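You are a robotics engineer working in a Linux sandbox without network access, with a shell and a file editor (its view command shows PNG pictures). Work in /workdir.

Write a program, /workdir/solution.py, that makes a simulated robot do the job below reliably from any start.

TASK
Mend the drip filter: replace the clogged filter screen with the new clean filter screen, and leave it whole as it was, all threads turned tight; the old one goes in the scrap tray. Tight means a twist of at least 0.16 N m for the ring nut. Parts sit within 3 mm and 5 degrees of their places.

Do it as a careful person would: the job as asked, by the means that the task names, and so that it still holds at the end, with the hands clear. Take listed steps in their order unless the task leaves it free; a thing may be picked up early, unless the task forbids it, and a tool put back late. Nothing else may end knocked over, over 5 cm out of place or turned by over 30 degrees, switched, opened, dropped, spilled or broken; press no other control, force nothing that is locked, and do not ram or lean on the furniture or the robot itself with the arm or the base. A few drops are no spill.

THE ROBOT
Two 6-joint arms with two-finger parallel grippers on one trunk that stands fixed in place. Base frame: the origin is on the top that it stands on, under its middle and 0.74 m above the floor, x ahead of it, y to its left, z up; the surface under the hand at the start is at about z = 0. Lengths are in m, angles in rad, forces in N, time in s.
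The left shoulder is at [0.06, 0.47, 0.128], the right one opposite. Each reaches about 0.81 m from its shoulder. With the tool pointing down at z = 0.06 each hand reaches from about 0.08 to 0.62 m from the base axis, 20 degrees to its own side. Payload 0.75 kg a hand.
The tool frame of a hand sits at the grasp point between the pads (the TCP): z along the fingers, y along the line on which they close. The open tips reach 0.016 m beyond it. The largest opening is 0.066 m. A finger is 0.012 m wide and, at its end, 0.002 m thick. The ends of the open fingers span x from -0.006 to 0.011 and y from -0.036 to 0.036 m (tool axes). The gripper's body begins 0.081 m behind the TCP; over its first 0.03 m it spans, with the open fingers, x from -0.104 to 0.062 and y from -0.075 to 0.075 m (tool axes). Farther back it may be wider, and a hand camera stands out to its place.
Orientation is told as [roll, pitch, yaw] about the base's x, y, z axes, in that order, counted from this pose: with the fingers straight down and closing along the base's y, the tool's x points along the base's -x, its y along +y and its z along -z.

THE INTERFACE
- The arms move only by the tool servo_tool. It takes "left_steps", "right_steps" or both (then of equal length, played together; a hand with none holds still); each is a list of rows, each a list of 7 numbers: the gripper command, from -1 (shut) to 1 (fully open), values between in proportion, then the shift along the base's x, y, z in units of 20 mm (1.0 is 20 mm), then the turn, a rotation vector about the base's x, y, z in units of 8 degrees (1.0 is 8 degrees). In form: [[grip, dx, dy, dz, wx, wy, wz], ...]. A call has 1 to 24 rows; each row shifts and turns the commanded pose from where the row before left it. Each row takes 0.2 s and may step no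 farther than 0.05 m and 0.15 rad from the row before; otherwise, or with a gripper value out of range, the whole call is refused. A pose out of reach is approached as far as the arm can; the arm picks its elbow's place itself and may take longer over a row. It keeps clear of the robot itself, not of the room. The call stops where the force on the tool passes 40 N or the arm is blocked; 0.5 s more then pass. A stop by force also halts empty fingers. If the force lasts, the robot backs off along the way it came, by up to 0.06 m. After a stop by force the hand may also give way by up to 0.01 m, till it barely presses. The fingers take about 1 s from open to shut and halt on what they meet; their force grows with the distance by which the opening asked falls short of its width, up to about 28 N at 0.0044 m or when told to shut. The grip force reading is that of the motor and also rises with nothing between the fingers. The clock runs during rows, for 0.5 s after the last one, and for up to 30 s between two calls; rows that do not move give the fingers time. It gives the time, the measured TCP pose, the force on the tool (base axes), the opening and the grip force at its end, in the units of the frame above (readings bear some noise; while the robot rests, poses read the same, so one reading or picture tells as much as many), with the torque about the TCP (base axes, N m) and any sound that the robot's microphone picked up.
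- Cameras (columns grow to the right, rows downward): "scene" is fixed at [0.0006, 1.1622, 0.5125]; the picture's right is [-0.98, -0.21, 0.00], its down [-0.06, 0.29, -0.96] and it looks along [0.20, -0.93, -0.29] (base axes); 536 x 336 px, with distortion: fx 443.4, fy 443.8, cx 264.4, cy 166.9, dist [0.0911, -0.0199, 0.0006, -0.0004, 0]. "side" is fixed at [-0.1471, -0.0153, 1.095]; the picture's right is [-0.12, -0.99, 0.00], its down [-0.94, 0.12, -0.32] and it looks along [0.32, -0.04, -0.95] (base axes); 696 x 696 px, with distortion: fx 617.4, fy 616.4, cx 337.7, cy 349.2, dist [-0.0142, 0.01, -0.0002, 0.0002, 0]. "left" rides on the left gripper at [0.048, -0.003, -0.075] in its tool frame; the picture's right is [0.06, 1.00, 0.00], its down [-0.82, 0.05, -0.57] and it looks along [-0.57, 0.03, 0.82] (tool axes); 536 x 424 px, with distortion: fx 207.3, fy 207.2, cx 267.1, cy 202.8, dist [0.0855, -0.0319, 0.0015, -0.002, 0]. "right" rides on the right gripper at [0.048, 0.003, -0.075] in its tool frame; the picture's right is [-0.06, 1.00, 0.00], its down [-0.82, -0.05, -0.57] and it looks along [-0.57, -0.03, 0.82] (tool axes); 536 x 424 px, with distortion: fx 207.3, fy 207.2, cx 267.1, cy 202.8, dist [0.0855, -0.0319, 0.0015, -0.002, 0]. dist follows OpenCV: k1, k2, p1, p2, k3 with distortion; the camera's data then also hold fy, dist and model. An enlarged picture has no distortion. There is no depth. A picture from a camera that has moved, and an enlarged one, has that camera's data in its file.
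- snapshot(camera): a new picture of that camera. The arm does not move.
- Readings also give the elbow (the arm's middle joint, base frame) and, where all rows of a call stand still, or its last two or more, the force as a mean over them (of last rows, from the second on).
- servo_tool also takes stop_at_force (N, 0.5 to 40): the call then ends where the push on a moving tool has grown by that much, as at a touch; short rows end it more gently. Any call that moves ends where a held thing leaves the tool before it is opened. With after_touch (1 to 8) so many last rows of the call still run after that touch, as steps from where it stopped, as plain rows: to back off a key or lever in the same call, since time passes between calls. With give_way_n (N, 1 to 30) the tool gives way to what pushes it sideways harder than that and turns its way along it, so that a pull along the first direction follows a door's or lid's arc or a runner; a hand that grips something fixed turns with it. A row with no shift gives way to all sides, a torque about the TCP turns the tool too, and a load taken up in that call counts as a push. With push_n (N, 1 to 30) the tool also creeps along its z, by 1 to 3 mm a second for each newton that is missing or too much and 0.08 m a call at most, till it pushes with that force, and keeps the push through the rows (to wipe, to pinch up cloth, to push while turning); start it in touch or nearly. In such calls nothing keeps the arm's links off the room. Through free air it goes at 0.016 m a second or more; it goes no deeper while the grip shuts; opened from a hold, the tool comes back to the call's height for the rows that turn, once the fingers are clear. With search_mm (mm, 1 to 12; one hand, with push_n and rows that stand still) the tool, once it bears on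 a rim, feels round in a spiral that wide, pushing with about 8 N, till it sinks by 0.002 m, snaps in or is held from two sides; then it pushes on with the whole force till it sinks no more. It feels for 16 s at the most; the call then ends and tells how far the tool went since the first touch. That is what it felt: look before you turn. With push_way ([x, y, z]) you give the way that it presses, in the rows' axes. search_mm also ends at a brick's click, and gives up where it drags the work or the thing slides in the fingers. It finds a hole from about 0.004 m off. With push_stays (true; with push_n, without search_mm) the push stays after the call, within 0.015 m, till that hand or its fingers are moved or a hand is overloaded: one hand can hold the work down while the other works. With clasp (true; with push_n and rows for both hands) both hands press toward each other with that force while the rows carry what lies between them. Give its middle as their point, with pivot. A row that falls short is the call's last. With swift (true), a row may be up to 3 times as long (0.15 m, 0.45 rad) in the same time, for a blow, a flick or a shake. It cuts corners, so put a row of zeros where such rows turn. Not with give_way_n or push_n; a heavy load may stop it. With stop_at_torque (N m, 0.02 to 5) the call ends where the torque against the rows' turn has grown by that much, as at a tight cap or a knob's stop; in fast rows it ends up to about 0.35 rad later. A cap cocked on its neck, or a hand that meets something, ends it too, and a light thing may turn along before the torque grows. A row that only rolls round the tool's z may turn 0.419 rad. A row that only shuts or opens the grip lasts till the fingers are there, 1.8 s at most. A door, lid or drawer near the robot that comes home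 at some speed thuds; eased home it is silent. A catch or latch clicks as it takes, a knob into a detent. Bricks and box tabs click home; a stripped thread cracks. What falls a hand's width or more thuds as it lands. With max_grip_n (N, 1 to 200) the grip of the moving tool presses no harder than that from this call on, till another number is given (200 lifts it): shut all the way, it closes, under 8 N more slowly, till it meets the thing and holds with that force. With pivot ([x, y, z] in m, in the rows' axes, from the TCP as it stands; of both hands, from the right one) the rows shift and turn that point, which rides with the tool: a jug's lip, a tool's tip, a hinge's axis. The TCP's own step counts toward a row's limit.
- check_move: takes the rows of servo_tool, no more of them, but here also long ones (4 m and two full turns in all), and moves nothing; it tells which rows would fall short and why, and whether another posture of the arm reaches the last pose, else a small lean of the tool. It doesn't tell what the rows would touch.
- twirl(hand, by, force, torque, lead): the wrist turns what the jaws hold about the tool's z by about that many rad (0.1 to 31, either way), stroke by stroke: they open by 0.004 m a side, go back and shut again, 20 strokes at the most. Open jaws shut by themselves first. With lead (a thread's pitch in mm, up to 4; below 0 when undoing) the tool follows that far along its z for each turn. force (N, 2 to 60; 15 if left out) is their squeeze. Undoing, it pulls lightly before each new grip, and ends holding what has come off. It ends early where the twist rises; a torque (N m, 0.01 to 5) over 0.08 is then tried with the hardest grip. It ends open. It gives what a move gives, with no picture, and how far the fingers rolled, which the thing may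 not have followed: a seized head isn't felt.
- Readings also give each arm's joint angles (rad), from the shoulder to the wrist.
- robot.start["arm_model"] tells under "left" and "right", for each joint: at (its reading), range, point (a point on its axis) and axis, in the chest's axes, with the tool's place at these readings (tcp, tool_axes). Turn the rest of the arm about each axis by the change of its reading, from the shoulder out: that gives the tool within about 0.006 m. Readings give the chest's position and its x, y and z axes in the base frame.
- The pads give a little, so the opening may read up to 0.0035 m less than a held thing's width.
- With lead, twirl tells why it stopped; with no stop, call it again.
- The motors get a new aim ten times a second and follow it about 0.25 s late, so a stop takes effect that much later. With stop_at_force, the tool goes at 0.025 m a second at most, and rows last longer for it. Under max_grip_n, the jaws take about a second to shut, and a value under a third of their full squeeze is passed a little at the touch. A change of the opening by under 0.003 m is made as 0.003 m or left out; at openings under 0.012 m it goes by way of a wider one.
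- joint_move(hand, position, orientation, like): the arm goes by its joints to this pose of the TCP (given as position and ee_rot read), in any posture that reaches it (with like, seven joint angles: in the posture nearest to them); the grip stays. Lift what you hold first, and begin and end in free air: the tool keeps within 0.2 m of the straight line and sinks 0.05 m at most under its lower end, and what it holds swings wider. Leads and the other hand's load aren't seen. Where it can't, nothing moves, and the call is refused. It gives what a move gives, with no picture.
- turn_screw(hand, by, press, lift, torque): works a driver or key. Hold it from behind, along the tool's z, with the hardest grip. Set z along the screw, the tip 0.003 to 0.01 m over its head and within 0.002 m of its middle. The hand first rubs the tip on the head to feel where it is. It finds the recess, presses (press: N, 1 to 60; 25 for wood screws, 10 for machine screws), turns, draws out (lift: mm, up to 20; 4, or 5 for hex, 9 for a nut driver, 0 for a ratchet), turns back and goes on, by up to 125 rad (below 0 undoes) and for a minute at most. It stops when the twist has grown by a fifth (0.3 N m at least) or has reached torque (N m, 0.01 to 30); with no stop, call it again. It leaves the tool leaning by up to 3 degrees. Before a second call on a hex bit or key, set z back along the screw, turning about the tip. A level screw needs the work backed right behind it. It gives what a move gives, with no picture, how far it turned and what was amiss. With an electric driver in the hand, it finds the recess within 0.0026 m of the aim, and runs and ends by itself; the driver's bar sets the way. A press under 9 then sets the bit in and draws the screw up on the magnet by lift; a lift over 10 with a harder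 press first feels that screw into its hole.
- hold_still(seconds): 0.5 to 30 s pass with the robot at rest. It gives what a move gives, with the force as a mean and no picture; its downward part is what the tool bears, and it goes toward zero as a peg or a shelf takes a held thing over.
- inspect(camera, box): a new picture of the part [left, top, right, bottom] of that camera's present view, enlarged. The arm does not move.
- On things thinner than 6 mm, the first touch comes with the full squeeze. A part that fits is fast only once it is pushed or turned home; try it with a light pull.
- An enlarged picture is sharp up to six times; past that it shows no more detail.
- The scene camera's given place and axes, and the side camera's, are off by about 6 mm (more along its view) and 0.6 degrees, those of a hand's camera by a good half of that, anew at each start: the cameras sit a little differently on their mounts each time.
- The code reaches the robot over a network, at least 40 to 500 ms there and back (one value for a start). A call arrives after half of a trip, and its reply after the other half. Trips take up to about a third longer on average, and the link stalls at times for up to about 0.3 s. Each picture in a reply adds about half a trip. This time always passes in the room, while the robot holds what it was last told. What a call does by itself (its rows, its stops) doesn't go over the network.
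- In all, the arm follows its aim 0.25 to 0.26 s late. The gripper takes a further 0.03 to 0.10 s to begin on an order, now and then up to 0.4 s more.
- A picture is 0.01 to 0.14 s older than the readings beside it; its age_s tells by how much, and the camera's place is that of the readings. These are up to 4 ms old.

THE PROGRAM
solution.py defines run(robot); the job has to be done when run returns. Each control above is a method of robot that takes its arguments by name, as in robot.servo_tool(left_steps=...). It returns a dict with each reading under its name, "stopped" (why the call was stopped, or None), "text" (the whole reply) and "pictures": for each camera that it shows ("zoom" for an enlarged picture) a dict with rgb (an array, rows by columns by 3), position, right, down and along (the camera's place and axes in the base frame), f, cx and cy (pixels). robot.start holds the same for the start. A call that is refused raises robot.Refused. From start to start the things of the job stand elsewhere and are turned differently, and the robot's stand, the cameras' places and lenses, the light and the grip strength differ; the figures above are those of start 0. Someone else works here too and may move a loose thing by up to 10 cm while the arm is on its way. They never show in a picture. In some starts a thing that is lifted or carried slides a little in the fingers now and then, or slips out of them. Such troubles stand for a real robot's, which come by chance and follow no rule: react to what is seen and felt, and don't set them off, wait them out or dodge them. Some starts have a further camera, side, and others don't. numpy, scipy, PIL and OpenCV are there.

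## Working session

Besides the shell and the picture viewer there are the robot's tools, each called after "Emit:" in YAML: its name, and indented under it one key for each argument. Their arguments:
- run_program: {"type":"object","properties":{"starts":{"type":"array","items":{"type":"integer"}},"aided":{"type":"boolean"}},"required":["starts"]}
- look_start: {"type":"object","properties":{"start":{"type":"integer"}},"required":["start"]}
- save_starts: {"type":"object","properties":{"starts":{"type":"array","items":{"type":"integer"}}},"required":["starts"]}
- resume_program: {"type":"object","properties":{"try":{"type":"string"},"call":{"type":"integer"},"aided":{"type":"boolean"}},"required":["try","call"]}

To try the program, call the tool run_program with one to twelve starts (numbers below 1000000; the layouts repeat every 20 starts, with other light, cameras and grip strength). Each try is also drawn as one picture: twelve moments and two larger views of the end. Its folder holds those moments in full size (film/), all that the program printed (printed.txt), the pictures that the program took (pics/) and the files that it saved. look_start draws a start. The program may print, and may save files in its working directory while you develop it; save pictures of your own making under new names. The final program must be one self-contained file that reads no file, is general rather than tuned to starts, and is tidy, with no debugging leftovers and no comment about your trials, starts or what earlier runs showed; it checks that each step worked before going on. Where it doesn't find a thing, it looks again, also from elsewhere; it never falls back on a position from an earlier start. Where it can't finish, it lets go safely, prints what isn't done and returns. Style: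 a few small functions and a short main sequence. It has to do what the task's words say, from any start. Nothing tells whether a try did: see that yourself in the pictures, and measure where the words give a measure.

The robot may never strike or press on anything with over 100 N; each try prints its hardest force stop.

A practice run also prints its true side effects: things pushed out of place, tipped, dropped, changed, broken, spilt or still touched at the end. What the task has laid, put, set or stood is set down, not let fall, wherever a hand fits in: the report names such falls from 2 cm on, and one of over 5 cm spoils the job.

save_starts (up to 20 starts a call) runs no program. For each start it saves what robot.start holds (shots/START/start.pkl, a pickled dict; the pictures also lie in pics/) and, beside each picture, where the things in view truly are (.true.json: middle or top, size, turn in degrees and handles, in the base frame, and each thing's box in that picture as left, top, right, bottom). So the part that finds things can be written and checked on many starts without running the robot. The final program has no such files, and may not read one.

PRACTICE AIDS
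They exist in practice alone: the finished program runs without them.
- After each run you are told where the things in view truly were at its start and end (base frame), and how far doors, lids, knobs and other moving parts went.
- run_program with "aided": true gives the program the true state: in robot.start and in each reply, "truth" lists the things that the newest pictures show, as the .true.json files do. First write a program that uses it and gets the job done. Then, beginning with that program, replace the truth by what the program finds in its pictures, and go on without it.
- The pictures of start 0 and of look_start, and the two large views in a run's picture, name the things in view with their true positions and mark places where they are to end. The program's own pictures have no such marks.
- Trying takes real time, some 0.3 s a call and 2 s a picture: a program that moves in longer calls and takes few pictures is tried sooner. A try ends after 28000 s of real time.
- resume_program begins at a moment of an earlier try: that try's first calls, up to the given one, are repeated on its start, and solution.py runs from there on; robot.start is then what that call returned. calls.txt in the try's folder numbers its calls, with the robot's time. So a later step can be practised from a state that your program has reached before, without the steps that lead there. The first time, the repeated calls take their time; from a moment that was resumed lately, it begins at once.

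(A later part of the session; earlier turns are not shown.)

Emit:
run_program:
  starts: [0]
  aided: true

```text
start 0: the program ran to its end; ended at 590 s after 230 calls; force stops 5, the hardest at 56 N; side effects: none; picture: runs/016_start0/film.png
truly, at the start (base frame, m): clean filter screen middle [0.189, -0.101, 0.043], turned 174.0 degrees; filter bowl middle [0.22, 0.05, 0.128], turned -90.0 degrees; ring nut middle [0.22, 0.05, 0.084], turned -90.0 degrees; clogged filter screen middle [0.22, 0.05, 0.121], turned -90.0 degrees; scrap tray top [0.21, 0.27, 0.004], turned -90.0 degrees; scrap tray middle [0.21, 0.27, 0.014], turned -90.0 degrees; drip filter leaflet middle [0.497, 0.131, 0.133], turned -105.0 degrees
truly, at the end (base frame, m): clean filter screen middle [0.189, -0.101, 0.043], turned 174.0 degrees; filter bowl middle [0.22, 0.05, 0.128], turned 32.0 degrees; ring nut middle [0.22, 0.05, 0.084], turned 167.0 degrees; clogged filter screen middle [0.22, 0.05, 0.121], turned -92.0 degrees; scrap tray top [0.21, 0.27, 0.004], turned -90.0 degrees; scrap tray middle [0.21, 0.27, 0.014], turned -90.0 degrees; drip filter leaflet middle [0.497, 0.131, 0.133], turned -105.0 degrees
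Trouble: the ring nut won't come undone.
Trouble: the ring nut won't come undone.
Trouble: the fingers missed the ring nut.
Not done: undo nut, take off bowl, scrap old screen, fit new screen, put back bowl, tighten nut
```

```bash
cd /workdir && cat runs/016_start0/log.txt | cut -c1-220 | head -200
```

```text
[  0     0] ===== survey
[  1     2] move l [268.  182.7 322. ] lean [10.1 -0.1] yaw -0 lag [-2.   0.9  2. ] F [-0.9  2.   2.3] w 65.9 miss [-2.   0.9  2. ] 
[  3     5] move r [ 267.3 -153.6  314.4] lean [ 8.5 -0.7] yaw 0 lag [-2.7 -1.6 -5.6] F [ -5.  -10.5  -8. ] w 65.9 miss [-2.7 -1.6 -5.6] 
[  5     6] move l [222.3 186.9 316.8] lean [-2.9  0.4] yaw -0 lag [ 2.3 -3.8 -3.2] F [  5.4 -10.5   5.9] w 65.9 miss [ 2.3 -3.8 -3.2] 
[  7     8] move r [ 222.  -175.3  314.9] lean [-3.9 -0.8] yaw 0 lag [ 2.   5.  -5.1] F [ 6.7 11.3  7.2] w 65.9 miss [ 2.   5.  -5.1] 
[  9     9] move l [162.7 178.3 321.7] lean [-17.9  -0.5] yaw 0 lag [2.7 1.1 1.7] F [ 1.6 -1.5  4.8] w 65.9 miss [2.7 1.1 1.7] 
[ 11    11] move r [ 161.9 -184.4  316.4] lean [-23.2  -1. ] yaw -0 lag [ 1.9  6.4 -3.6] F [ 6.7 10.   5.6] w 65.9 miss [ 1.9  6.4 -3.6] 
[ 12    11] sightings bowl 0.77@[224.  72.] 0.51@[250.  71.] 0.41@[517. 289.] 0.39@[220.  66.] 0.38@[245.  71.] 0.36@[513. 289.]
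[ 12    11] travel left to [173.3 123.9 364.8] strain 0.73 room 78
[ 12    11]  travel right to [ 280. -450.  320.] strain 0.69 room 34
[ 13    16]   move r [ 276.7 -469.6  319.4] lean [-0.4 -0.2] yaw -0 lag [ 0.5  2.4 -0.6] F [ 6.8 -0.4  6.5] w 65.9 miss [ 0.5  2.4 -0.6] 
[ 14    18]  move l [168.3 104.9 363.5] lean [ 7.4 -7.9] yaw -45 lag [-1.2  3.  -1.3] F [-1.5  9.2 -9. ] w 65.9 miss [-1.2  3.  -1.3] 
[ 15    18] travel right to [179.5 -15.9 294.7] strain 0.69 room 8
[ 15    18]  travel left to [280. 450. 320.] strain 0.69 room 34
[ 16    22]   move l [239.9 429.4 321.1] lean [ 0.1 -0.4] yaw -0 lag [-3.   0.   1.1] F [-3.7 -0.2 -4.7] w 65.9 miss [-3.   0.   1.1] 
[ 17    26]  move r [136.4 -37.8 289.7] lean [15.6 15. ] yaw 45 lag [-4.4 -1.6 -5. ] F [ -2.  -13.6  -8.7] w 65.9 miss [-4.4 -1.6 -5. ] 
[ 18    26] anchor board [221.9  54.3   0. ] [ 0.   0.  -1.6] [-7.7  7.1  1. ] [-3.   4.1 -2.8] [ 7.7 -7.1 -3.4] [-2.6  1.5 -3.5]
[ 18    26]  sightings scrap tray 0.93@[216. 285.] 0.66@[219. 282.] 0.61@[244. 287.] 0.38@[486. 184.] 0.38@[497. -29.] 0.36@[500. -23.]
[ 18    26] spot scrap tray True at [207.8 280.4  17.8] lean [ 0. -0.] ERR [-2.2 10.4  3.8] tilt 0 yaw -90
[ 18    26]  sightings clean screen 0.72@[178. -81.] 0.60@[200. -95.] 0.36@[178. -78.] 0.15@[ 668. -376.]
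[ 18    26] spot clean screen True at [179.7 -86.4  40.7] lean [0. 0.] ERR [-9.3 14.6 -2.3] tilt 0 yaw 174
[ 18    26] ===== undo_nut
[ 18    26] travel left to [225.9  54.2 215. ] strain 0.73 room 29
[ 18    26]  travel right to [ 280. -450.  320.] strain 0.72 room 304
[ 19    32]   move r [ 291.2 -451.5  317.5] lean [-0.3  0. ] yaw 0 lag [-1.   1.1 -2.5] F [-5.9 -0.6 -8.7] w 65.9 miss [-1.   1.1 -2.5] 
[ 20    36]  move l [222.4  53.7 211. ] lean [0.1 0.4] yaw -2 lag [-1.5  3.7 -4. ] F [-4.3 12.3 -5.4] w 65.9 miss [-1.5  3.7 -4. ] 
[ 21    36] look fix [ 2.6 -2.4  0.5] 2.4d
[ 22    39] move l [223.3  50.5 209. ] lean [0.1 0.7] yaw -2 lag [0. 0. 0.] F [ 1.1 -1.2 -0.8] w 65.9 miss [-0.7  0.5 -6. ] {'shake': 0.6}
[ 23    39] look fix [-0.2  0.3 -0.2] 0.2d
[ 24    43] move l [223.4  49.8 215.1] lean [0.2 0.2] yaw -2 lag [0. 0. 0.] F [ 2.1 -6.2  3.4] w 65.9 miss [-0.6 -0.2  0.1] {'shake': 0.6}
[ 25    47] move l [221.5  51.1 142.2] lean [ 0.  -0.5] yaw -2 lag [0. 0. 0.] F [ 1.8 -5.2  1.6] w 65.9 miss [0.5 1.1 2.2] {'shake': 0.6}
[ 26    47] look fix [ 0.1 -0.2  0.3] 1.3d
[ 27    51] move l [220.2  51.4 140.5] lean [-0.1  0.3] yaw -2 lag [0. 0. 0.] F [-0.4  1.8 -0.5] w 65.9 miss [-0.7  1.4  0.5] {'shake': 0.6}
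[ 28    51] look fix [ 0.2 -0.  -0.1] 0.0d
[ 31    64] move l [219.1  49.3 140.1] lean [-0.7  2.5] yaw -180 lag [0. 0. 0.] F [-1.6  3.1 -0.4] w 65.9 miss [ 0.1 -0.7  0.1] {'shake': 0.6}
[ 32    64] look fix [-1.9  0.6 -0.2] 0.8d
[ 33    68] move l [219.4  49.5 134.6] lean [-0.3  0.4] yaw 180 lag [0. 0. 0.] F [  4.5 -12.9   1.2] w 65.9 miss [ 0.4 -0.4 -5.4] {'shake': 0.6}
[ 34    68] look fix [ 0.2 -0.1  0.3] 0.2d
[ 35    68]  look fix [-0.  -0.3  0. ] 0.1d
[ 35    68] nut_height 73.3 q 0.38 at [220.   50.   83.3] lean [0. 0.] ERR [-0.   0.  -0.7] tilt 0 yaw -90
[ 36    70]  move l [219.4  49.1 107.9] lean [ 0.4 -1.1] yaw -180 lag [ 0.3 -0.8 10.5] F [ 0.6 -1.4  4.5] w 65.9 miss [ 0.3 -0.8 10.5] {'step': 0.01}
[ 37    73]  move l [218.7  51.1 102.7] lean [ 0.  -0.4] yaw 180 lag [0. 0. 0.] F [-3.2  8.8 -2.3] w 65.9 miss [-0.3  1.2  5.3] {'shake': 0.6}
[ 38    75]  set_grip (-1,) l [218.7  50.7 102.8] lean [ 0.  -0.5] yaw -180 lag [ 0.  -0.4  0.1] F [-2.7  6.3  0.4] w 58.0
[ 39    80]  move l [221.   49.7 103.6] lean [-0.2  1.6] yaw -3 lag [ 0.  -0.3  4.8] F [-1.2  3.8  6.3] w 58.0 miss [ 0.  -0.3  4.8] 
[ 39    80] stroke True twist -0.07 [([0.22, 0.05, 0.128], -90.0, 0), ([0.22, 0.05, 0.086], 87.0, 0)]
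[ 40    81] set_grip (1.0,) l [221.   49.6 102.2] lean [-0.2  1.6] yaw -2 lag [ 0.  -0.4  3.4] F [-0.2 -1.6  5. ] w 65.9
[ 41    87]  move l [217.3  48.4  95.8] lean [ 0.2 -0. ] yaw -180 lag [-1.8 -1.5 -3.1] F [ 3.3 -6.7 -0.2] w 65.9 miss [-1.8 -1.5 -3.1] {'step': 0.01}
[ 42    90]  move l [217.1  49.6  95.4] lean [-0.  -0.1] yaw 180 lag [0. 0. 0.] F [ 2.4 -3.9 -0.5] w 65.9 miss [-2.  -0.3 -3.5] {'shake': 0.6}
[ 43    92]  set_grip (-1,) l [217.8  50.3  95.6] lean [-0.  0.] yaw 180 lag [0.8 0.7 0.2] F [ 1.3 -4.7  0.4] w 57.6
[ 44    97]  move l [221.1  49.7  97.5] lean [-0.9  2.3] yaw -3 lag [ 0.1 -0.3 -2.8] F [ -1.9   6.6 -11.6] w 57.2 miss [ 0.1 -0.3 -2.8] 
[ 44    97] stroke True twist -0.07 [([0.22, 0.049, 0.128], -106.0, 0), ([0.22, 0.05, 0.087], -99.0, 0)]
[ 45    98] set_grip (1.0,) l [221.5  51.5  98.7] lean [-1.1  2.7] yaw -2 lag [ 0.5  1.5 -1.6] F [ 0.7 -5.8 -0.3] w 65.9
[ 46   104]  move l [219.8  49.5  96. ] lean [-0.1  0.6] yaw -180 lag [ 0.7 -0.5 -4.4] F [ 3.5 -8.1 -1.3] w 65.9 miss [ 0.7 -0.5 -4.4] {'step': 0.01}
[ 47   107]  move l [220.6  50.9  96.6] lean [-0.   0.6] yaw -180 lag [0. 0. 0.] F [  4.1 -10.4  -1.6] w 65.9 miss [ 1.6  0.9 -3.8] {'shake': 0.6}
[ 48   109]  set_grip (-1,) l [220.6  50.3  96.6] lean [-0.   0.3] yaw -180 lag [ 0.  -0.6  0. ] F [ 1.9 -4.1 -2. ] w 56.9
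[ 49   114]  move l [218.9  49.6  99.5] lean [-0.9  3.2] yaw -3 lag [-2.1 -0.4 -2.3] F [ -1.    2.8 -12.6] w 57.2 miss [-2.1 -0.4 -2.3] 
[ 49   114] stroke True twist -0.09 [([0.219, 0.05, 0.128], -110.0, 0), ([0.22, 0.05, 0.089], 77.0, 0)]
[ 50   115] set_grip (1.0,) l [219.   51.8  99.8] lean [-1.3  3.7] yaw -3 lag [-2.   1.8 -2. ] F [-1.9  1.2 -5.4] w 65.9
[ 51   121]  move l [217.8  49.5 100.9] lean [0. 0.] yaw -180 lag [-1.3 -0.4 -1. ] F [  3.7 -12.5  -0.8] w 65.9 miss [-1.3 -0.4 -1. ] {'step': 0.01}
[ 52   124]  move l [218.1  51.2 103. ] lean [-0.  -0.1] yaw 180 lag [0. 0. 0.] F [-0.2  1.1 -3.1] w 65.9 miss [-0.9  1.3  1.1] {'shake': 0.6}
[ 53   126]  set_grip (-1,) l [217.7  50.3 102.9] lean [-0.  -0.3] yaw 180 lag [-0.4 -0.9 -0.1] F [ 1.9 -5.2 -1. ] w 57.2
[ 54   132]  move l [221.7  49.6 105.1] lean [-0.7  2.5] yaw -3 lag [ 0.7 -0.4  1.8] F [ 0.2  4.7 -6.9] w 57.2 miss [ 0.7 -0.4  1.8] 
[ 54   132] stroke True twist -0.01 [([0.219, 0.05, 0.128], -110.0, 0), ([0.22, 0.05, 0.09], -105.0, 0)]
[ 55   133] set_grip (1.0,) l [221.1  50.9 105.5] lean [-0.8  2.8] yaw -2 lag [0.1 0.9 2.2] F [-1.8  4.2 -2.3] w 65.9
[ 56   138]  move l [217.2  49.3 100.1] lean [-0.1  0. ] yaw -180 lag [-1.9 -0.6 -3.3] F [  3.3 -10.3  -2.2] w 65.9 miss [-1.9 -0.6 -3.3] {'step': 0.01}
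[ 57   142]  move l [217.8  51.  104.4] lean [ 0.  -0.1] yaw -180 lag [0. 0. 0.] F [-1.1  4.1 -0.7] w 65.9 miss [-1.2  1.1  1. ] {'shake': 0.6}
[ 58   143]  set_grip (-1,) l [217.6  50.4 104.6] lean [ 0.  -0.4] yaw -180 lag [-0.2 -0.6  0.2] F [ 1.  -0.9  0.4] w 57.6
[ 59   149]  move l [222.1  49.6 106.3] lean [-0.7  2.4] yaw -3 lag [ 1.1 -0.4  1.5] F [-1.7  6.6  0.9] w 58.0 miss [ 1.1 -0.4  1.5] 
[ 59   149] stroke True twist -0.04 [([0.219, 0.05, 0.128], -110.0, 0), ([0.22, 0.05, 0.092], 72.0, 0)]
[ 60   150] set_grip (1.0,) l [222.   49.9 106.4] lean [-0.7  2.6] yaw -3 lag [ 1.  -0.1  1.6] F [-0.6  3.5 -0.9] w 65.9
[ 61   155]  move l [220.4  49.9 100.1] lean [0.1 0.2] yaw 180 lag [ 1.4 -0.1 -4.8] F [ 1.3 -8.  -2.7] w 65.9 miss [ 1.4 -0.1 -4.8] {'step': 0.01}
[ 62   159]  move l [220.   51.6 102.3] lean [-0.2  0.2] yaw -180 lag [0. 0. 0.] F [-0.3  2.6 -4.3] w 65.9 miss [ 1.   1.6 -2.6] {'shake': 0.6}
[ 63   160]  set_grip (-1,) l [220.   50.7 102.2] lean [-0.  -0.1] yaw -180 lag [ 0.  -0.9 -0.1] F [ 2.7 -5.5  0.1] w 57.6
[ 64   166]  move l [219.3  50.  105.2] lean [-1.1  3.1] yaw -3 lag [-1.7  0.  -1.1] F [ -2.4   5.2 -10.5] w 58.0 miss [-1.7  0.  -1.1] 
[ 64   166] stroke True twist -0.10 [([0.219, 0.05, 0.128], -110.0, 0), ([0.22, 0.05, 0.093], -112.0, 0)]
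[ 65   167] set_grip (1.0,) l [219.8  51.3 105.4] lean [-1.1  3.5] yaw -3 lag [-1.2  1.3 -0.9] F [-0.8  3.9 -4.5] w 65.9
[ 66   172]  move l [220.3  49.6 105.5] lean [0.1 0. ] yaw 180 lag [ 1.2 -0.4 -0.9] F [ 2.3 -7.5 -4. ] w 65.9 miss [ 1.2 -0.4 -0.9] {'step': 0.01}
[ 67   176]  move l [220.1  51.3 108.2] lean [ 0.1 -0.2] yaw 180 lag [0. 0. 0.] F [-2.3  5.  -3.4] w 65.9 miss [1.1 1.3 1.8] {'shake': 0.6}
[ 68   177]  set_grip (-1,) l [220.   50.5 108.7] lean [ 0.1 -0.4] yaw 180 lag [-0.1 -0.8  0.5] F [ 0.3 -0.4 -0.1] w 58.0
[ 69   183]  move l [220.5  50.5 112.2] lean [-0.6  2.7] yaw -3 lag [-0.5  0.5  4.4] F [-1.7  2.7  0.5] w 58.0 miss [-0.5  0.5  4.4] 
[ 69   183] stroke True twist -0.01 [([0.22, 0.051, 0.128], -102.0, 0), ([0.221, 0.051, 0.097], 65.0, 2)]
[ 70   184] set_grip (1.0,) l [220.9  50.6 112.2] lean [-0.8  2.7] yaw -3 lag [-0.1  0.6  4.4] F [-4.6 10.1 -2.4] w 65.9
[ 71   189]  move l [220.   49.4 105.1] lean [0.1 0.1] yaw 180 lag [ 0.9 -0.6 -1.9] F [  5.  -15.1  -0.1] w 65.9 miss [ 0.9 -0.6 -1.9] {'step': 0.01}
[ 72   192]  move l [221.2  51.7 107.4] lean [-0.1  0.2] yaw -180 lag [0. 0. 0.] F [-1.1  4.3 -3.5] w 65.9 miss [2.2 1.7 0.4] {'shake': 0.6}
[ 73   194]  set_grip (-1,) l [221.   50.9 107.8] lean [ 0.  -0.1] yaw -180 lag [-0.2 -0.8  0.4] F [-0.4  1.4 -0.2] w 57.6
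[ 74   200]  move l [218.5  48.4 114.4] lean [-0.9  2.9] yaw -3 lag [-2.6 -1.5  5.9] F [-4.1 11.7 -3.2] w 57.6 miss [-2.6 -1.5  5.9] 
[ 74   200] stroke True twist -0.03 [([0.22, 0.049, 0.128], -96.0, 0), ([0.219, 0.049, 0.1], -115.0, 3)]
[ 75   201] set_grip (1.0,) l [219.4  48.4 115. ] lean [-0.9  2.9] yaw -3 lag [-1.7 -1.6  6.5] F [-4.4 11.8 -2.3] w 65.9
[ 76   202] move l [219.7  48.1 137.3] lean [-1.2  4. ] yaw -3 lag [-1.4 -1.9 -2.7] F [-1.1  2.5 -5.7] w 65.9 miss [-1.4 -1.9 -2.7] {'step': 0.01}
[ 77   202]  look fix [-0.4 -0.4 -0. ] 0.3d
[ 77   202] nut_height 81.4 q 0.46 at [220.   50.   91.4] lean [0. 0.] ERR [-0.   0.  -1.6] tilt 0 yaw -116
[ 78   202]  look fix [ 0.1 -0.2  0.1] 0.1d
[ 78   202] nut_height 81.4 q 0.44 at [220.   50.   91.4] lean [0. 0.] ERR [-0.   0.  -1.6] tilt 0 yaw -116
[ 79   209]  move l [218.6  47.  107.1] lean [ 0.2 -0.1] yaw 180 lag [-0.5 -2.9  1.7] F [  4.  -11.7  -0.4] w 65.9 miss [-0.5 -2.9  1.7] {'step': 0.01}
[ 80   212]  move l [218.4  48.8 107.2] lean [-0.1 -0.1] yaw 180 lag [0. 0. 0.] F [-0.1  0.8 -3.5] w 65.9 miss [-0.7 -1.1  1.8] {'shake': 0.6}
[ 81   214]  set_grip (-1,) l [219.1  50.2 107.4] lean [0.1 0.3] yaw -180 lag [0.8 1.4 0.2] F [-0.5  1.3  0.3] w 57.2
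[ 82   217]   STOP stopped in row 13 (left hand): the force on the tool passed its limit at 55 N (the readings are from after the stop); the commanded pose is now the me
[ 82   217]  move l [227.9  79.2 109.8] lean [0.2 8. ] yaw -102 lag [0. 0. 0.] F [-1.4  5.5  0.9] w 26.3 miss [ 7.7 29.   2.9] 
[ 82   217] stroke False twist 0.03 [([0.222, 0.05, 0.129], -103.0, 3), ([0.22, 0.05, 0.093], -124.0, 0)]
[ 83   218] set_grip (1.0,) l [229.   76.8 109.5] lean [0.4 7.3] yaw -102 lag [ 1.  -2.5 -0.3] F [0.4 1.  0.9] w 65.9
[ 84   222]  move l [218.6  49.1 106.8] lean [-2.   0.1] yaw 180 lag [-0.5 -0.8 -0.1] F [-2.   7.7 -0.1] w 65.9 miss [-0.5 -0.8 -0.1] {'step': 0.01}
[ 85   225]  move l [219.   46.6 105.8] lean [-2.1  0.4] yaw 180 lag [0. 0. 0.] F [-0.5  2.3 -0.5] w 65.9 miss [-0.1 -3.3 -1.1] {'shake': 0.6}
[ 86   226]  set_grip (-1,) l [222.   50.6 105.3] lean [-2.2  1.1] yaw -180 lag [ 3.1  3.9 -0.5] F [ 0.7 -0.5  5.3] w 57.2
[ 88   233]  move l [218.4  50.1 108.3] lean [-0.6  2.5] yaw -3 lag [-2.6  0.2 -0.1] F [-1.   0.2  1.5] w 57.2 miss [-2.6  0.2 -0.1] 
[ 88   233] stroke True twist -0.02 [([0.22, 0.05, 0.128], -103.0, 0), ([0.22, 0.05, 0.096], 6.0, 4)]
[ 89   234] set_grip (1.0,) l [218.9  50.4 108.4] lean [-0.7  2.5] yaw -3 lag [-2.1  0.4  0. ] F [-1.7  3.1 -0.1] w 65.9
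[ 90   239]  move l [217.7  49.8  99.3] lean [-0.1  0.4] yaw -180 lag [-1.3 -0.1 -7.7] F [  4.2 -11.3  -2.4] w 65.9 miss [-1.3 -0.1 -7.7] {'step': 0.01}
[ 91   243]  move l [218.1  51.  102.5] lean [-0.2  0.2] yaw 180 lag [0. 0. 0.] F [ 3.  -7.7 -0.7] w 65.9 miss [-0.9  1.1 -4.5] {'shake': 0.6}
[ 92   244]  set_grip (-1,) l [217.7  50.5 102.7] lean [-0.1  0.1] yaw 180 lag [-0.4 -0.5  0.2] F [ 2.2 -6.6  0. ] w 58.0
[ 93   250]  move l [218.9  51.8 113.5] lean [-0.8  2.7] yaw -3 lag [-2.1  1.8  5. ] F [-4.2 10.3 -1.6] w 58.0 miss [-2.1  1.8  5. ] 
[ 93   250] stroke True twist -0.02 [([0.215, 0.053, 0.133], 23.0, 4), ([0.217, 0.052, 0.104], -179.0, 3)]
[ 94   251] set_grip (1.0,) l [218.9  51.8 113.5] lean [-0.8  2.7] yaw -3 lag [-2.1  1.8  5. ] F [-3.6  8.7 -1.9] w 65.9
[ 95   253] move l [219.3  51.1 136.3] lean [-1.2  3.7] yaw -3 lag [-1.7  1.1 -3.7] F [-0.7  2.5 -5.8] w 65.9 miss [-1.7  1.1 -3.7] {'step': 0.01}
[ 96   253]  look fix [-0.3 -0.2  0.1] 0.1d
[ 96   253] nut_height 81.3 q 0.47 at [220.   50.   91.3] lean [0. 0.] ERR [-0.   0.  -1.7] tilt 0 yaw -178
[ 97   253]  look fix [0.1 0.1 0.2] 0.1d
[ 97   253] nut_height 81.5 q 0.42 at [220.   50.   91.5] lean [0. 0.] ERR [-0.   0.  -1.5] tilt 0 yaw -178
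[ 98   259]  move l [217.6  49.7 105.7] lean [0.1 0. ] yaw -180 lag [-1.5 -0.2  0.2] F [  4.6 -14.1  -0.8] w 65.9 miss [-1.5 -0.2  0.2] {'step': 0.01}
[ 99   262]  move l [218.8  51.  106.6] lean [ 0.1 -0.1] yaw 180 lag [0. 0. 0.] F [ 1.2 -3.9 -1.9] w 65.9 miss [-0.2  1.1  1.1] {'shake': 0.6}
[100   264]  set_grip (-1,) l [218.2  50.5 106.8] lean [ 0.  -0.2] yaw 180 lag [-0.6 -0.5  0.2] F [ 0.7 -4.2  0.3] w 58.0
[101   269]  move l [220.1  50.8 111.9] lean [-0.4  2.3] yaw -3 lag [-0.9  0.8  4.9] F [-2.2  7.9 -2.7] w 58.0 miss [-0.9  0.8  4.9] 
[101   269] stroke True twist -0.02 [([0.219, 0.051, 0.129], 134.0, 1), ([0.218, 0.051, 0.099], -2.0, 2)]
[102   270] set_grip (1.0,) l [220.1  50.8 111.9] lean [-0.5  2.2] yaw -2 lag [-0.9  0.8  4.9] F [-0.4  2.2 -0.2] w 65.9
[103   276]  move l [218.5  50.  105.1] lean [-0.1  0.3] yaw -180 lag [-0.5  0.1 -1.9] F [  3.1 -11.7  -0.5] w 65.9 miss [-0.5  0.1 -1.9] {'step': 0.01}
[104   279]  move l [219.1  51.2 106.6] lean [-0.2  0.3] yaw -180 lag [0. 0. 0.] F [ 1.1 -3.3 -2.4] w 65.9 miss [ 0.1  1.3 -0.4] {'shake': 0.6}
[105   281]  set_grip (-1,) l [218.5  50.5 106.8] lean [-0.2  0. ] yaw -180 lag [-0.6 -0.7  0.2] F [ 2.  -4.1  0.9] w 57.2
[106   286]  move l [219.9  50.5 114.7] lean [-0.6  2.7] yaw -3 lag [-1.1  0.5  6.2] F [-1.   3.8 -0.3] w 57.2 miss [-1.1  0.5  6.2] 
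[106   286] stroke True twist -0.05 [([0.218, 0.052, 0.129], -122.0, 3), ([0.219, 0.051, 0.101], 170.0, 3)]
[107   287] set_grip (1.0,) l [220.   50.5 114.7] lean [-0.7  2.6] yaw -3 lag [-1.   0.5  6.2] F [-1.3  1.1  1.5] w 65.9
[108   289] move l [220.   50.5 136.5] lean [-1.   3.8] yaw -3 lag [-1.   0.5 -3.5] F [-1.2  0.5 -4.9] w 65.9 miss [-1.   0.5 -3.5] {'step': 0.01}
[109   289]  look fix [-0.3 -0.3  0. ] 0.2d
[109   289] nut_height 81.9 q 0.46 at [220.   50.   91.9] lean [0. 0.] ERR [-0.   0.  -1.1] tilt 0 yaw 170
[110   290] set_grip (1.0,) l [219.7  50.1 137. ] lean [-1.2  3.8] yaw -3 lag [-1.   0.4 -3. ] F [ 0.9  0.3 -5.2] w 65.9
[111   291] move l [219.8  50.3 137.3] lean [-1.1  3.7] yaw -3 lag [-1.2  0.3 -2.7] F [ 1.  -0.7 -4.1] w 65.9 miss [-1.2  0.3 -2.7] 
[112   293] move l [222.5  49.4 211. ] lean [-1.2  3.7] yaw -2 lag [-1.5 -0.6 -4. ] F [-1.2  3.4 -5.6] w 65.9 miss [-1.5 -0.6 -4. ] 
[112   293] ===== undo_nut
[112   293] travel left to [225.9  54.2 215. ] strain 0.71 room 21
[113   294]  move l [222.5  49.4 211.4] lean [-1.2  3.6] yaw -2 lag [-1.5 -0.6 -3.6] F [-0.5  2.4 -5.2] w 65.9 miss [-1.5 -0.6 -3.6] 
[114   294] look fix [0.  0.4 0.2] 1.5d
[115   298] move l [223.8  48.2 217.9] lean [-0.8  3.1] yaw -2 lag [0. 0. 0.] F [-2.9  8.7 -5.7] w 65.9 miss [-0.3 -1.7  2.9] {'shake': 0.6}
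[116   298] look fix [-0.3  0.1 -0.3] 0.1d
[117   302] move l [224.9  49.9 211.8] lean [-0.3  0.6] yaw -1 lag [0. 0. 0.] F [-0.2  2.7 -5.1] w 65.9 miss [ 0.9 -0.1 -3.2] {'shake': 0.6}
[118   306] move l [219.8  51.  141.9] lean [ 0.1 -0.4] yaw -2 lag [0. 0. 0.] F [ 1.7 -3.4 -0.8] w 65.9 miss [-1.2  1.1  1.9] {'shake': 0.6}
[119   306] look fix [ 0.3 -0.5  0.3] 1.7d
[120   310] move l [220.2  50.1 142. ] lean [-0.  -0.3] yaw -3 lag [0. 0. 0.] F [-2.3  4.5 -2. ] w 65.9 miss [-0.8  0.2  2. ] {'shake': 0.6}
[121   310] look fix [ 0.1  0.2 -0.1] 0.1d
[124   322] move l [218.7  49.9 141.4] lean [-0.9  2.3] yaw -180 lag [0. 0. 0.] F [ 2.  -3.1  0.3] w 65.9 miss [-0.3 -0.1  1.4] {'shake': 0.6}
[125   322] look fix [-2.4 -0.   0. ] 0.5d
[126   326] move l [219.6  51.5 133.9] lean [-0.2  0.5] yaw 180 lag [0. 0. 0.] F [ 2.5 -7.   0.3] w 65.9 miss [ 0.6  1.5 -6.1] {'shake': 0.6}
[127   326] look fix [ 0.7 -0.2 -0. ] 0.3d
[128   326]  look fix [ 0.  -0.   0.1] 0.0d
[128   326] nut_height 81.8 q 0.39 at [220.   50.   91.8] lean [0. 0.] ERR [-0.   0.  -1.2] tilt 0 yaw 170
[129   328]  move l [220.9  48.8 117.6] lean [ 0.3 -1. ] yaw -180 lag [ 1.9 -1.2 11.7] F [ 0.9 -1.3  5.4] w 65.9 miss [ 1.9 -1.2 11.7] {'step': 0.01}
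[130   332]  move l [219.3  49.6 110.8] lean [ 0.1 -0.5] yaw -180 lag [0. 0. 0.] F [ 2.  -3.9 -0.2] w 65.9 miss [ 0.3 -0.3  4.9] {'shake': 0.6}
[131   333]  set_grip (-1,) l [219.2  49.8 110.8] lean [ 0.1 -0.5] yaw -180 lag [-0.1  0.2  0. ] F [ 4.5 -8.4  3.2] w 56.9
[132   336]   STOP stopped in row 13 (left hand): the force on the tool passed its limit at 56 N (the readings are from after the stop); the commanded pose is now the me
[132   336]  move l [228.2  78.1 112.4] lean [0.3 6.5] yaw -105 lag [0. 0. 0.] F [-1.4  2.3  0.9] w 26.6 miss [ 8.  27.9  5.1] 
[132   336] stroke False twist 0.04 [([0.221, 0.05, 0.129], -123.0, 2), ([0.22, 0.05, 0.093], 171.0, 0)]
[133   338] set_grip (1.0,) l [228.2  77.4 111.9] lean [0.4 6.3] yaw -105 lag [ 0.  -0.7 -0.5] F [-1.4  2.3  0.9] w 65.9
[134   340]  move l [219.   51.6 108.1] lean [-1.6  0.2] yaw 180 lag [0.1 1.7 1.1] F [-3.1  9.7 -0.5] w 65.9 miss [0.1 1.7 1.1] {'step': 0.01}
[135   344]  move l [219.   49.1 107.7] lean [-1.7  0.2] yaw 180 lag [0. 0. 0.] F [-1.9  4.9  0.9] w 65.9 miss [-0.  -0.8  0.7] {'shake': 0.6}
[136   345]  set_grip (-1,) l [219.3  50.1 107.5] lean [-1.8  0.6] yaw 180 lag [ 0.4  1.  -0.2] F [-0.8  0.5  4.8] w 56.9
[138   352]  move l [220.9  49.7 109.5] lean [-0.4  1.8] yaw -2 lag [-0.1 -0.3  1. ] F [-2.9  5.5  2.3] w 56.9 miss [-0.1 -0.3  1. ] 
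[138   352] stroke True twist -0.01 [([0.22, 0.05, 0.128], -124.0, 0), ([0.22, 0.05, 0.094], -81.0, 3)]
[139   353] set_grip (1.0,) l [220.9  49.4 109.4] lean [-0.4  1.8] yaw -2 lag [-0.1 -0.6  0.9] F [-1.2  2.8  1.7] w 65.9
[140   355] move l [220.6  50.6 126.2] lean [-1.   3.3] yaw -2 lag [ -0.4   0.6 -13.8] F [ 0.7  0.1 -6.4] w 65.9 miss [ -0.4   0.6 -13.8] {'step': 0.01}
[141   355]  look fix [-0.6 -0.6 -0. ] 0.3d
[141   355] nut_height 82.0 q 0.44 at [220.  50.  92.] lean [0. 0.] ERR [-0.  0. -1.] tilt 0 yaw -81
[142   355]  look fix [ 0.2 -0.1  0.8] 0.2d
[142   355] nut_height 81.7 q 0.38 at [220.   50.   91.7] lean [0. 0.] ERR [-0.   0.  -1.3] tilt 0 yaw -81
[143   361]  move l [218.9  47.8 100.8] lean [-0.1  0.5] yaw -180 lag [-0.1 -2.1 -5. ] F [  3.1 -11.9   0.5] w 65.9 miss [-0.1 -2.1 -5. ] {'step': 0.01}
[144   364]  move l [219.4  49.7  99.9] lean [-0.3  0.7] yaw 180 lag [0. 0. 0.] F [-1.   4.1 -2.9] w 65.9 miss [ 0.4 -0.2 -5.9] {'shake': 0.6}
[145   366]  set_grip (-1,) l [219.8  49.5 100. ] lean [-0.2  0.5] yaw 180 lag [ 0.4 -0.3  0.1] F [ 1.  -4.5  0.6] w 57.2
[147   372]  move l [220.1  49.8 112.7] lean [-0.8  2.9] yaw -2 lag [-0.9 -0.1  5.5] F [-3.9 11.3 -2.3] w 57.2 miss [-0.9 -0.1  5.5] 
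[147   372] stroke True twist -0.04 [([0.219, 0.05, 0.128], -121.0, 0), ([0.219, 0.05, 0.106], 96.0, 4)]
[148   374] set_grip (1.0,) l [220.1  49.4 113.2] lean [-0.9  3. ] yaw -2 lag [-0.9 -0.5  6. ] F [-4.1 11.9 -2. ] w 65.9
[149   379]  move l [218.7  47.7 105.2] lean [0.1 0.1] yaw -180 lag [-0.3 -2.2 -1.8] F [  4.7 -15.4  -0.5] w 65.9 miss [-0.3 -2.2 -1.8] {'step': 0.01}
[150   382]  move l [218.6  49.7 107.7] lean [ 0.  -0.1] yaw -180 lag [0. 0. 0.] F [ 2.1 -4.4  0. ] w 65.9 miss [-0.4 -0.2  0.7] {'shake': 0.6}
[151   384]  set_grip (-1,) l [218.6  49.8 107.8] lean [ 0.2 -0.1] yaw -180 lag [0.  0.1 0.1] F [ 3.5 -9.6  3.2] w 57.2
[152   387]   STOP stopped in row 12 (left hand): the force on the tool passed its limit at 54 N (the readings are from after the stop); the commanded pose is now the me
[152   387]  move l [234.   78.4 110.2] lean [1.  6.9] yaw -112 lag [0. 0. 0.] F [-2.1  4.6  0.8] w 25.9 miss [13.8 28.1  1.7] 
[152   387] stroke False twist -0.02 [([0.222, 0.049, 0.129], -123.0, 4), ([0.22, 0.05, 0.093], 89.0, 0)]
[153   388] set_grip (1.0,) l [234.   77.6 109.8] lean [1.  6.5] yaw -112 lag [ 0.  -0.8 -0.4] F [ 1.4 -3.5  1.6] w 65.9
[154   392] move l [221.2  50.4 138.1] lean [0.6 2.3] yaw -2 lag [ 0.2  0.4 -1.9] F [-3.1  8.6 -4.1] w 65.9 miss [ 0.2  0.4 -1.9] {'step': 0.01}
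[155   392]  look fix [-0.8 -0.6 -0.2] 0.1d
[155   392] nut_height 81.8 q 0.46 at [220.   50.   91.8] lean [0. 0.] ERR [-0.   0.  -1.2] tilt 0 yaw 100
[156   392]  look fix [0.  0.  0.1] 0.1d
[156   392] nut_height 81.8 q 0.44 at [220.   50.   91.8] lean [0. 0.] ERR [-0.   0.  -1.2] tilt 0 yaw 100
[157   398]  move l [217.8  47.4 110.5] lean [-1.2 -0.2] yaw -180 lag [-1.2 -2.5  4.6] F [-1.6  5.7  1.5] w 65.9 miss [-1.2 -2.5  4.6] {'step': 0.01}
[158   402]  move l [219.5  48.6 106.5] lean [-1.2  0.1] yaw -180 lag [0. 0. 0.] F [-1.6  2.4  0.7] w 65.9 miss [ 0.5 -1.3  0.6] {'shake': 0.6}
[159   404]  set_grip (-1,) l [219.2  50.  106.5] lean [-1.4  0.4] yaw -180 lag [-0.2  1.4  0. ] F [-0.4 -0.6  3.7] w 57.2
[160   407]   STOP stopped in row 10 (left hand): the force on the tool passed its limit at 45 N (the readings are from after the stop); the commanded pose is now the me
[160   407]  move l [239.3  77.  108.5] lean [-0.4  5.4] yaw -121 lag [0. 0. 0.] F [0.2 5.  0.6] w 24.5 miss [19.1 26.5  1.2] 
[160   407] stroke False twist 0.03 [([0.223, 0.048, 0.13], -128.0, 6), ([0.22, 0.05, 0.093], 77.0, 0)]
[161   408] set_grip (1.0,) l [236.2  75.4 106.7] lean [-0.3  5.1] yaw -121 lag [-3.2 -1.5 -1.8] F [ 3.5 -7.3  2.4] w 65.5
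[162   411]  move l [213.6  50.5 105.7] lean [-1.   0.2] yaw 180 lag [-5.3  0.7 -1.3] F [-1.9 10.4 -1.7] w 65.5 miss [-5.3  0.7 -1.3] {'step': 0.01}
[163   414]  move l [212.9  49.3 105.4] lean [-1.2 -0.1] yaw 179 lag [0. 0. 0.] F [ 0.9 -3.2  1.5] w 65.5 miss [-6.1 -0.5 -1.6] {'shake': 0.6}
[164   416]  set_grip (-1,) l [213.   49.9 105.3] lean [-1.3  0.1] yaw 179 lag [ 0.1  0.6 -0.1] F [-2.4  6.   0.1] w 58.0
[166   422]  move l [224.9  51.  109.3] lean [-0.3  1.8] yaw -3 lag [3.9 0.9 0.8] F [-2.2  7.6 -0.5] w 58.0 miss [3.9 0.9 0.8] 
[166   422] stroke True twist -0.01 [([0.219, 0.05, 0.128], -90.0, 0), ([0.218, 0.051, 0.096], -157.0, 1)]
```

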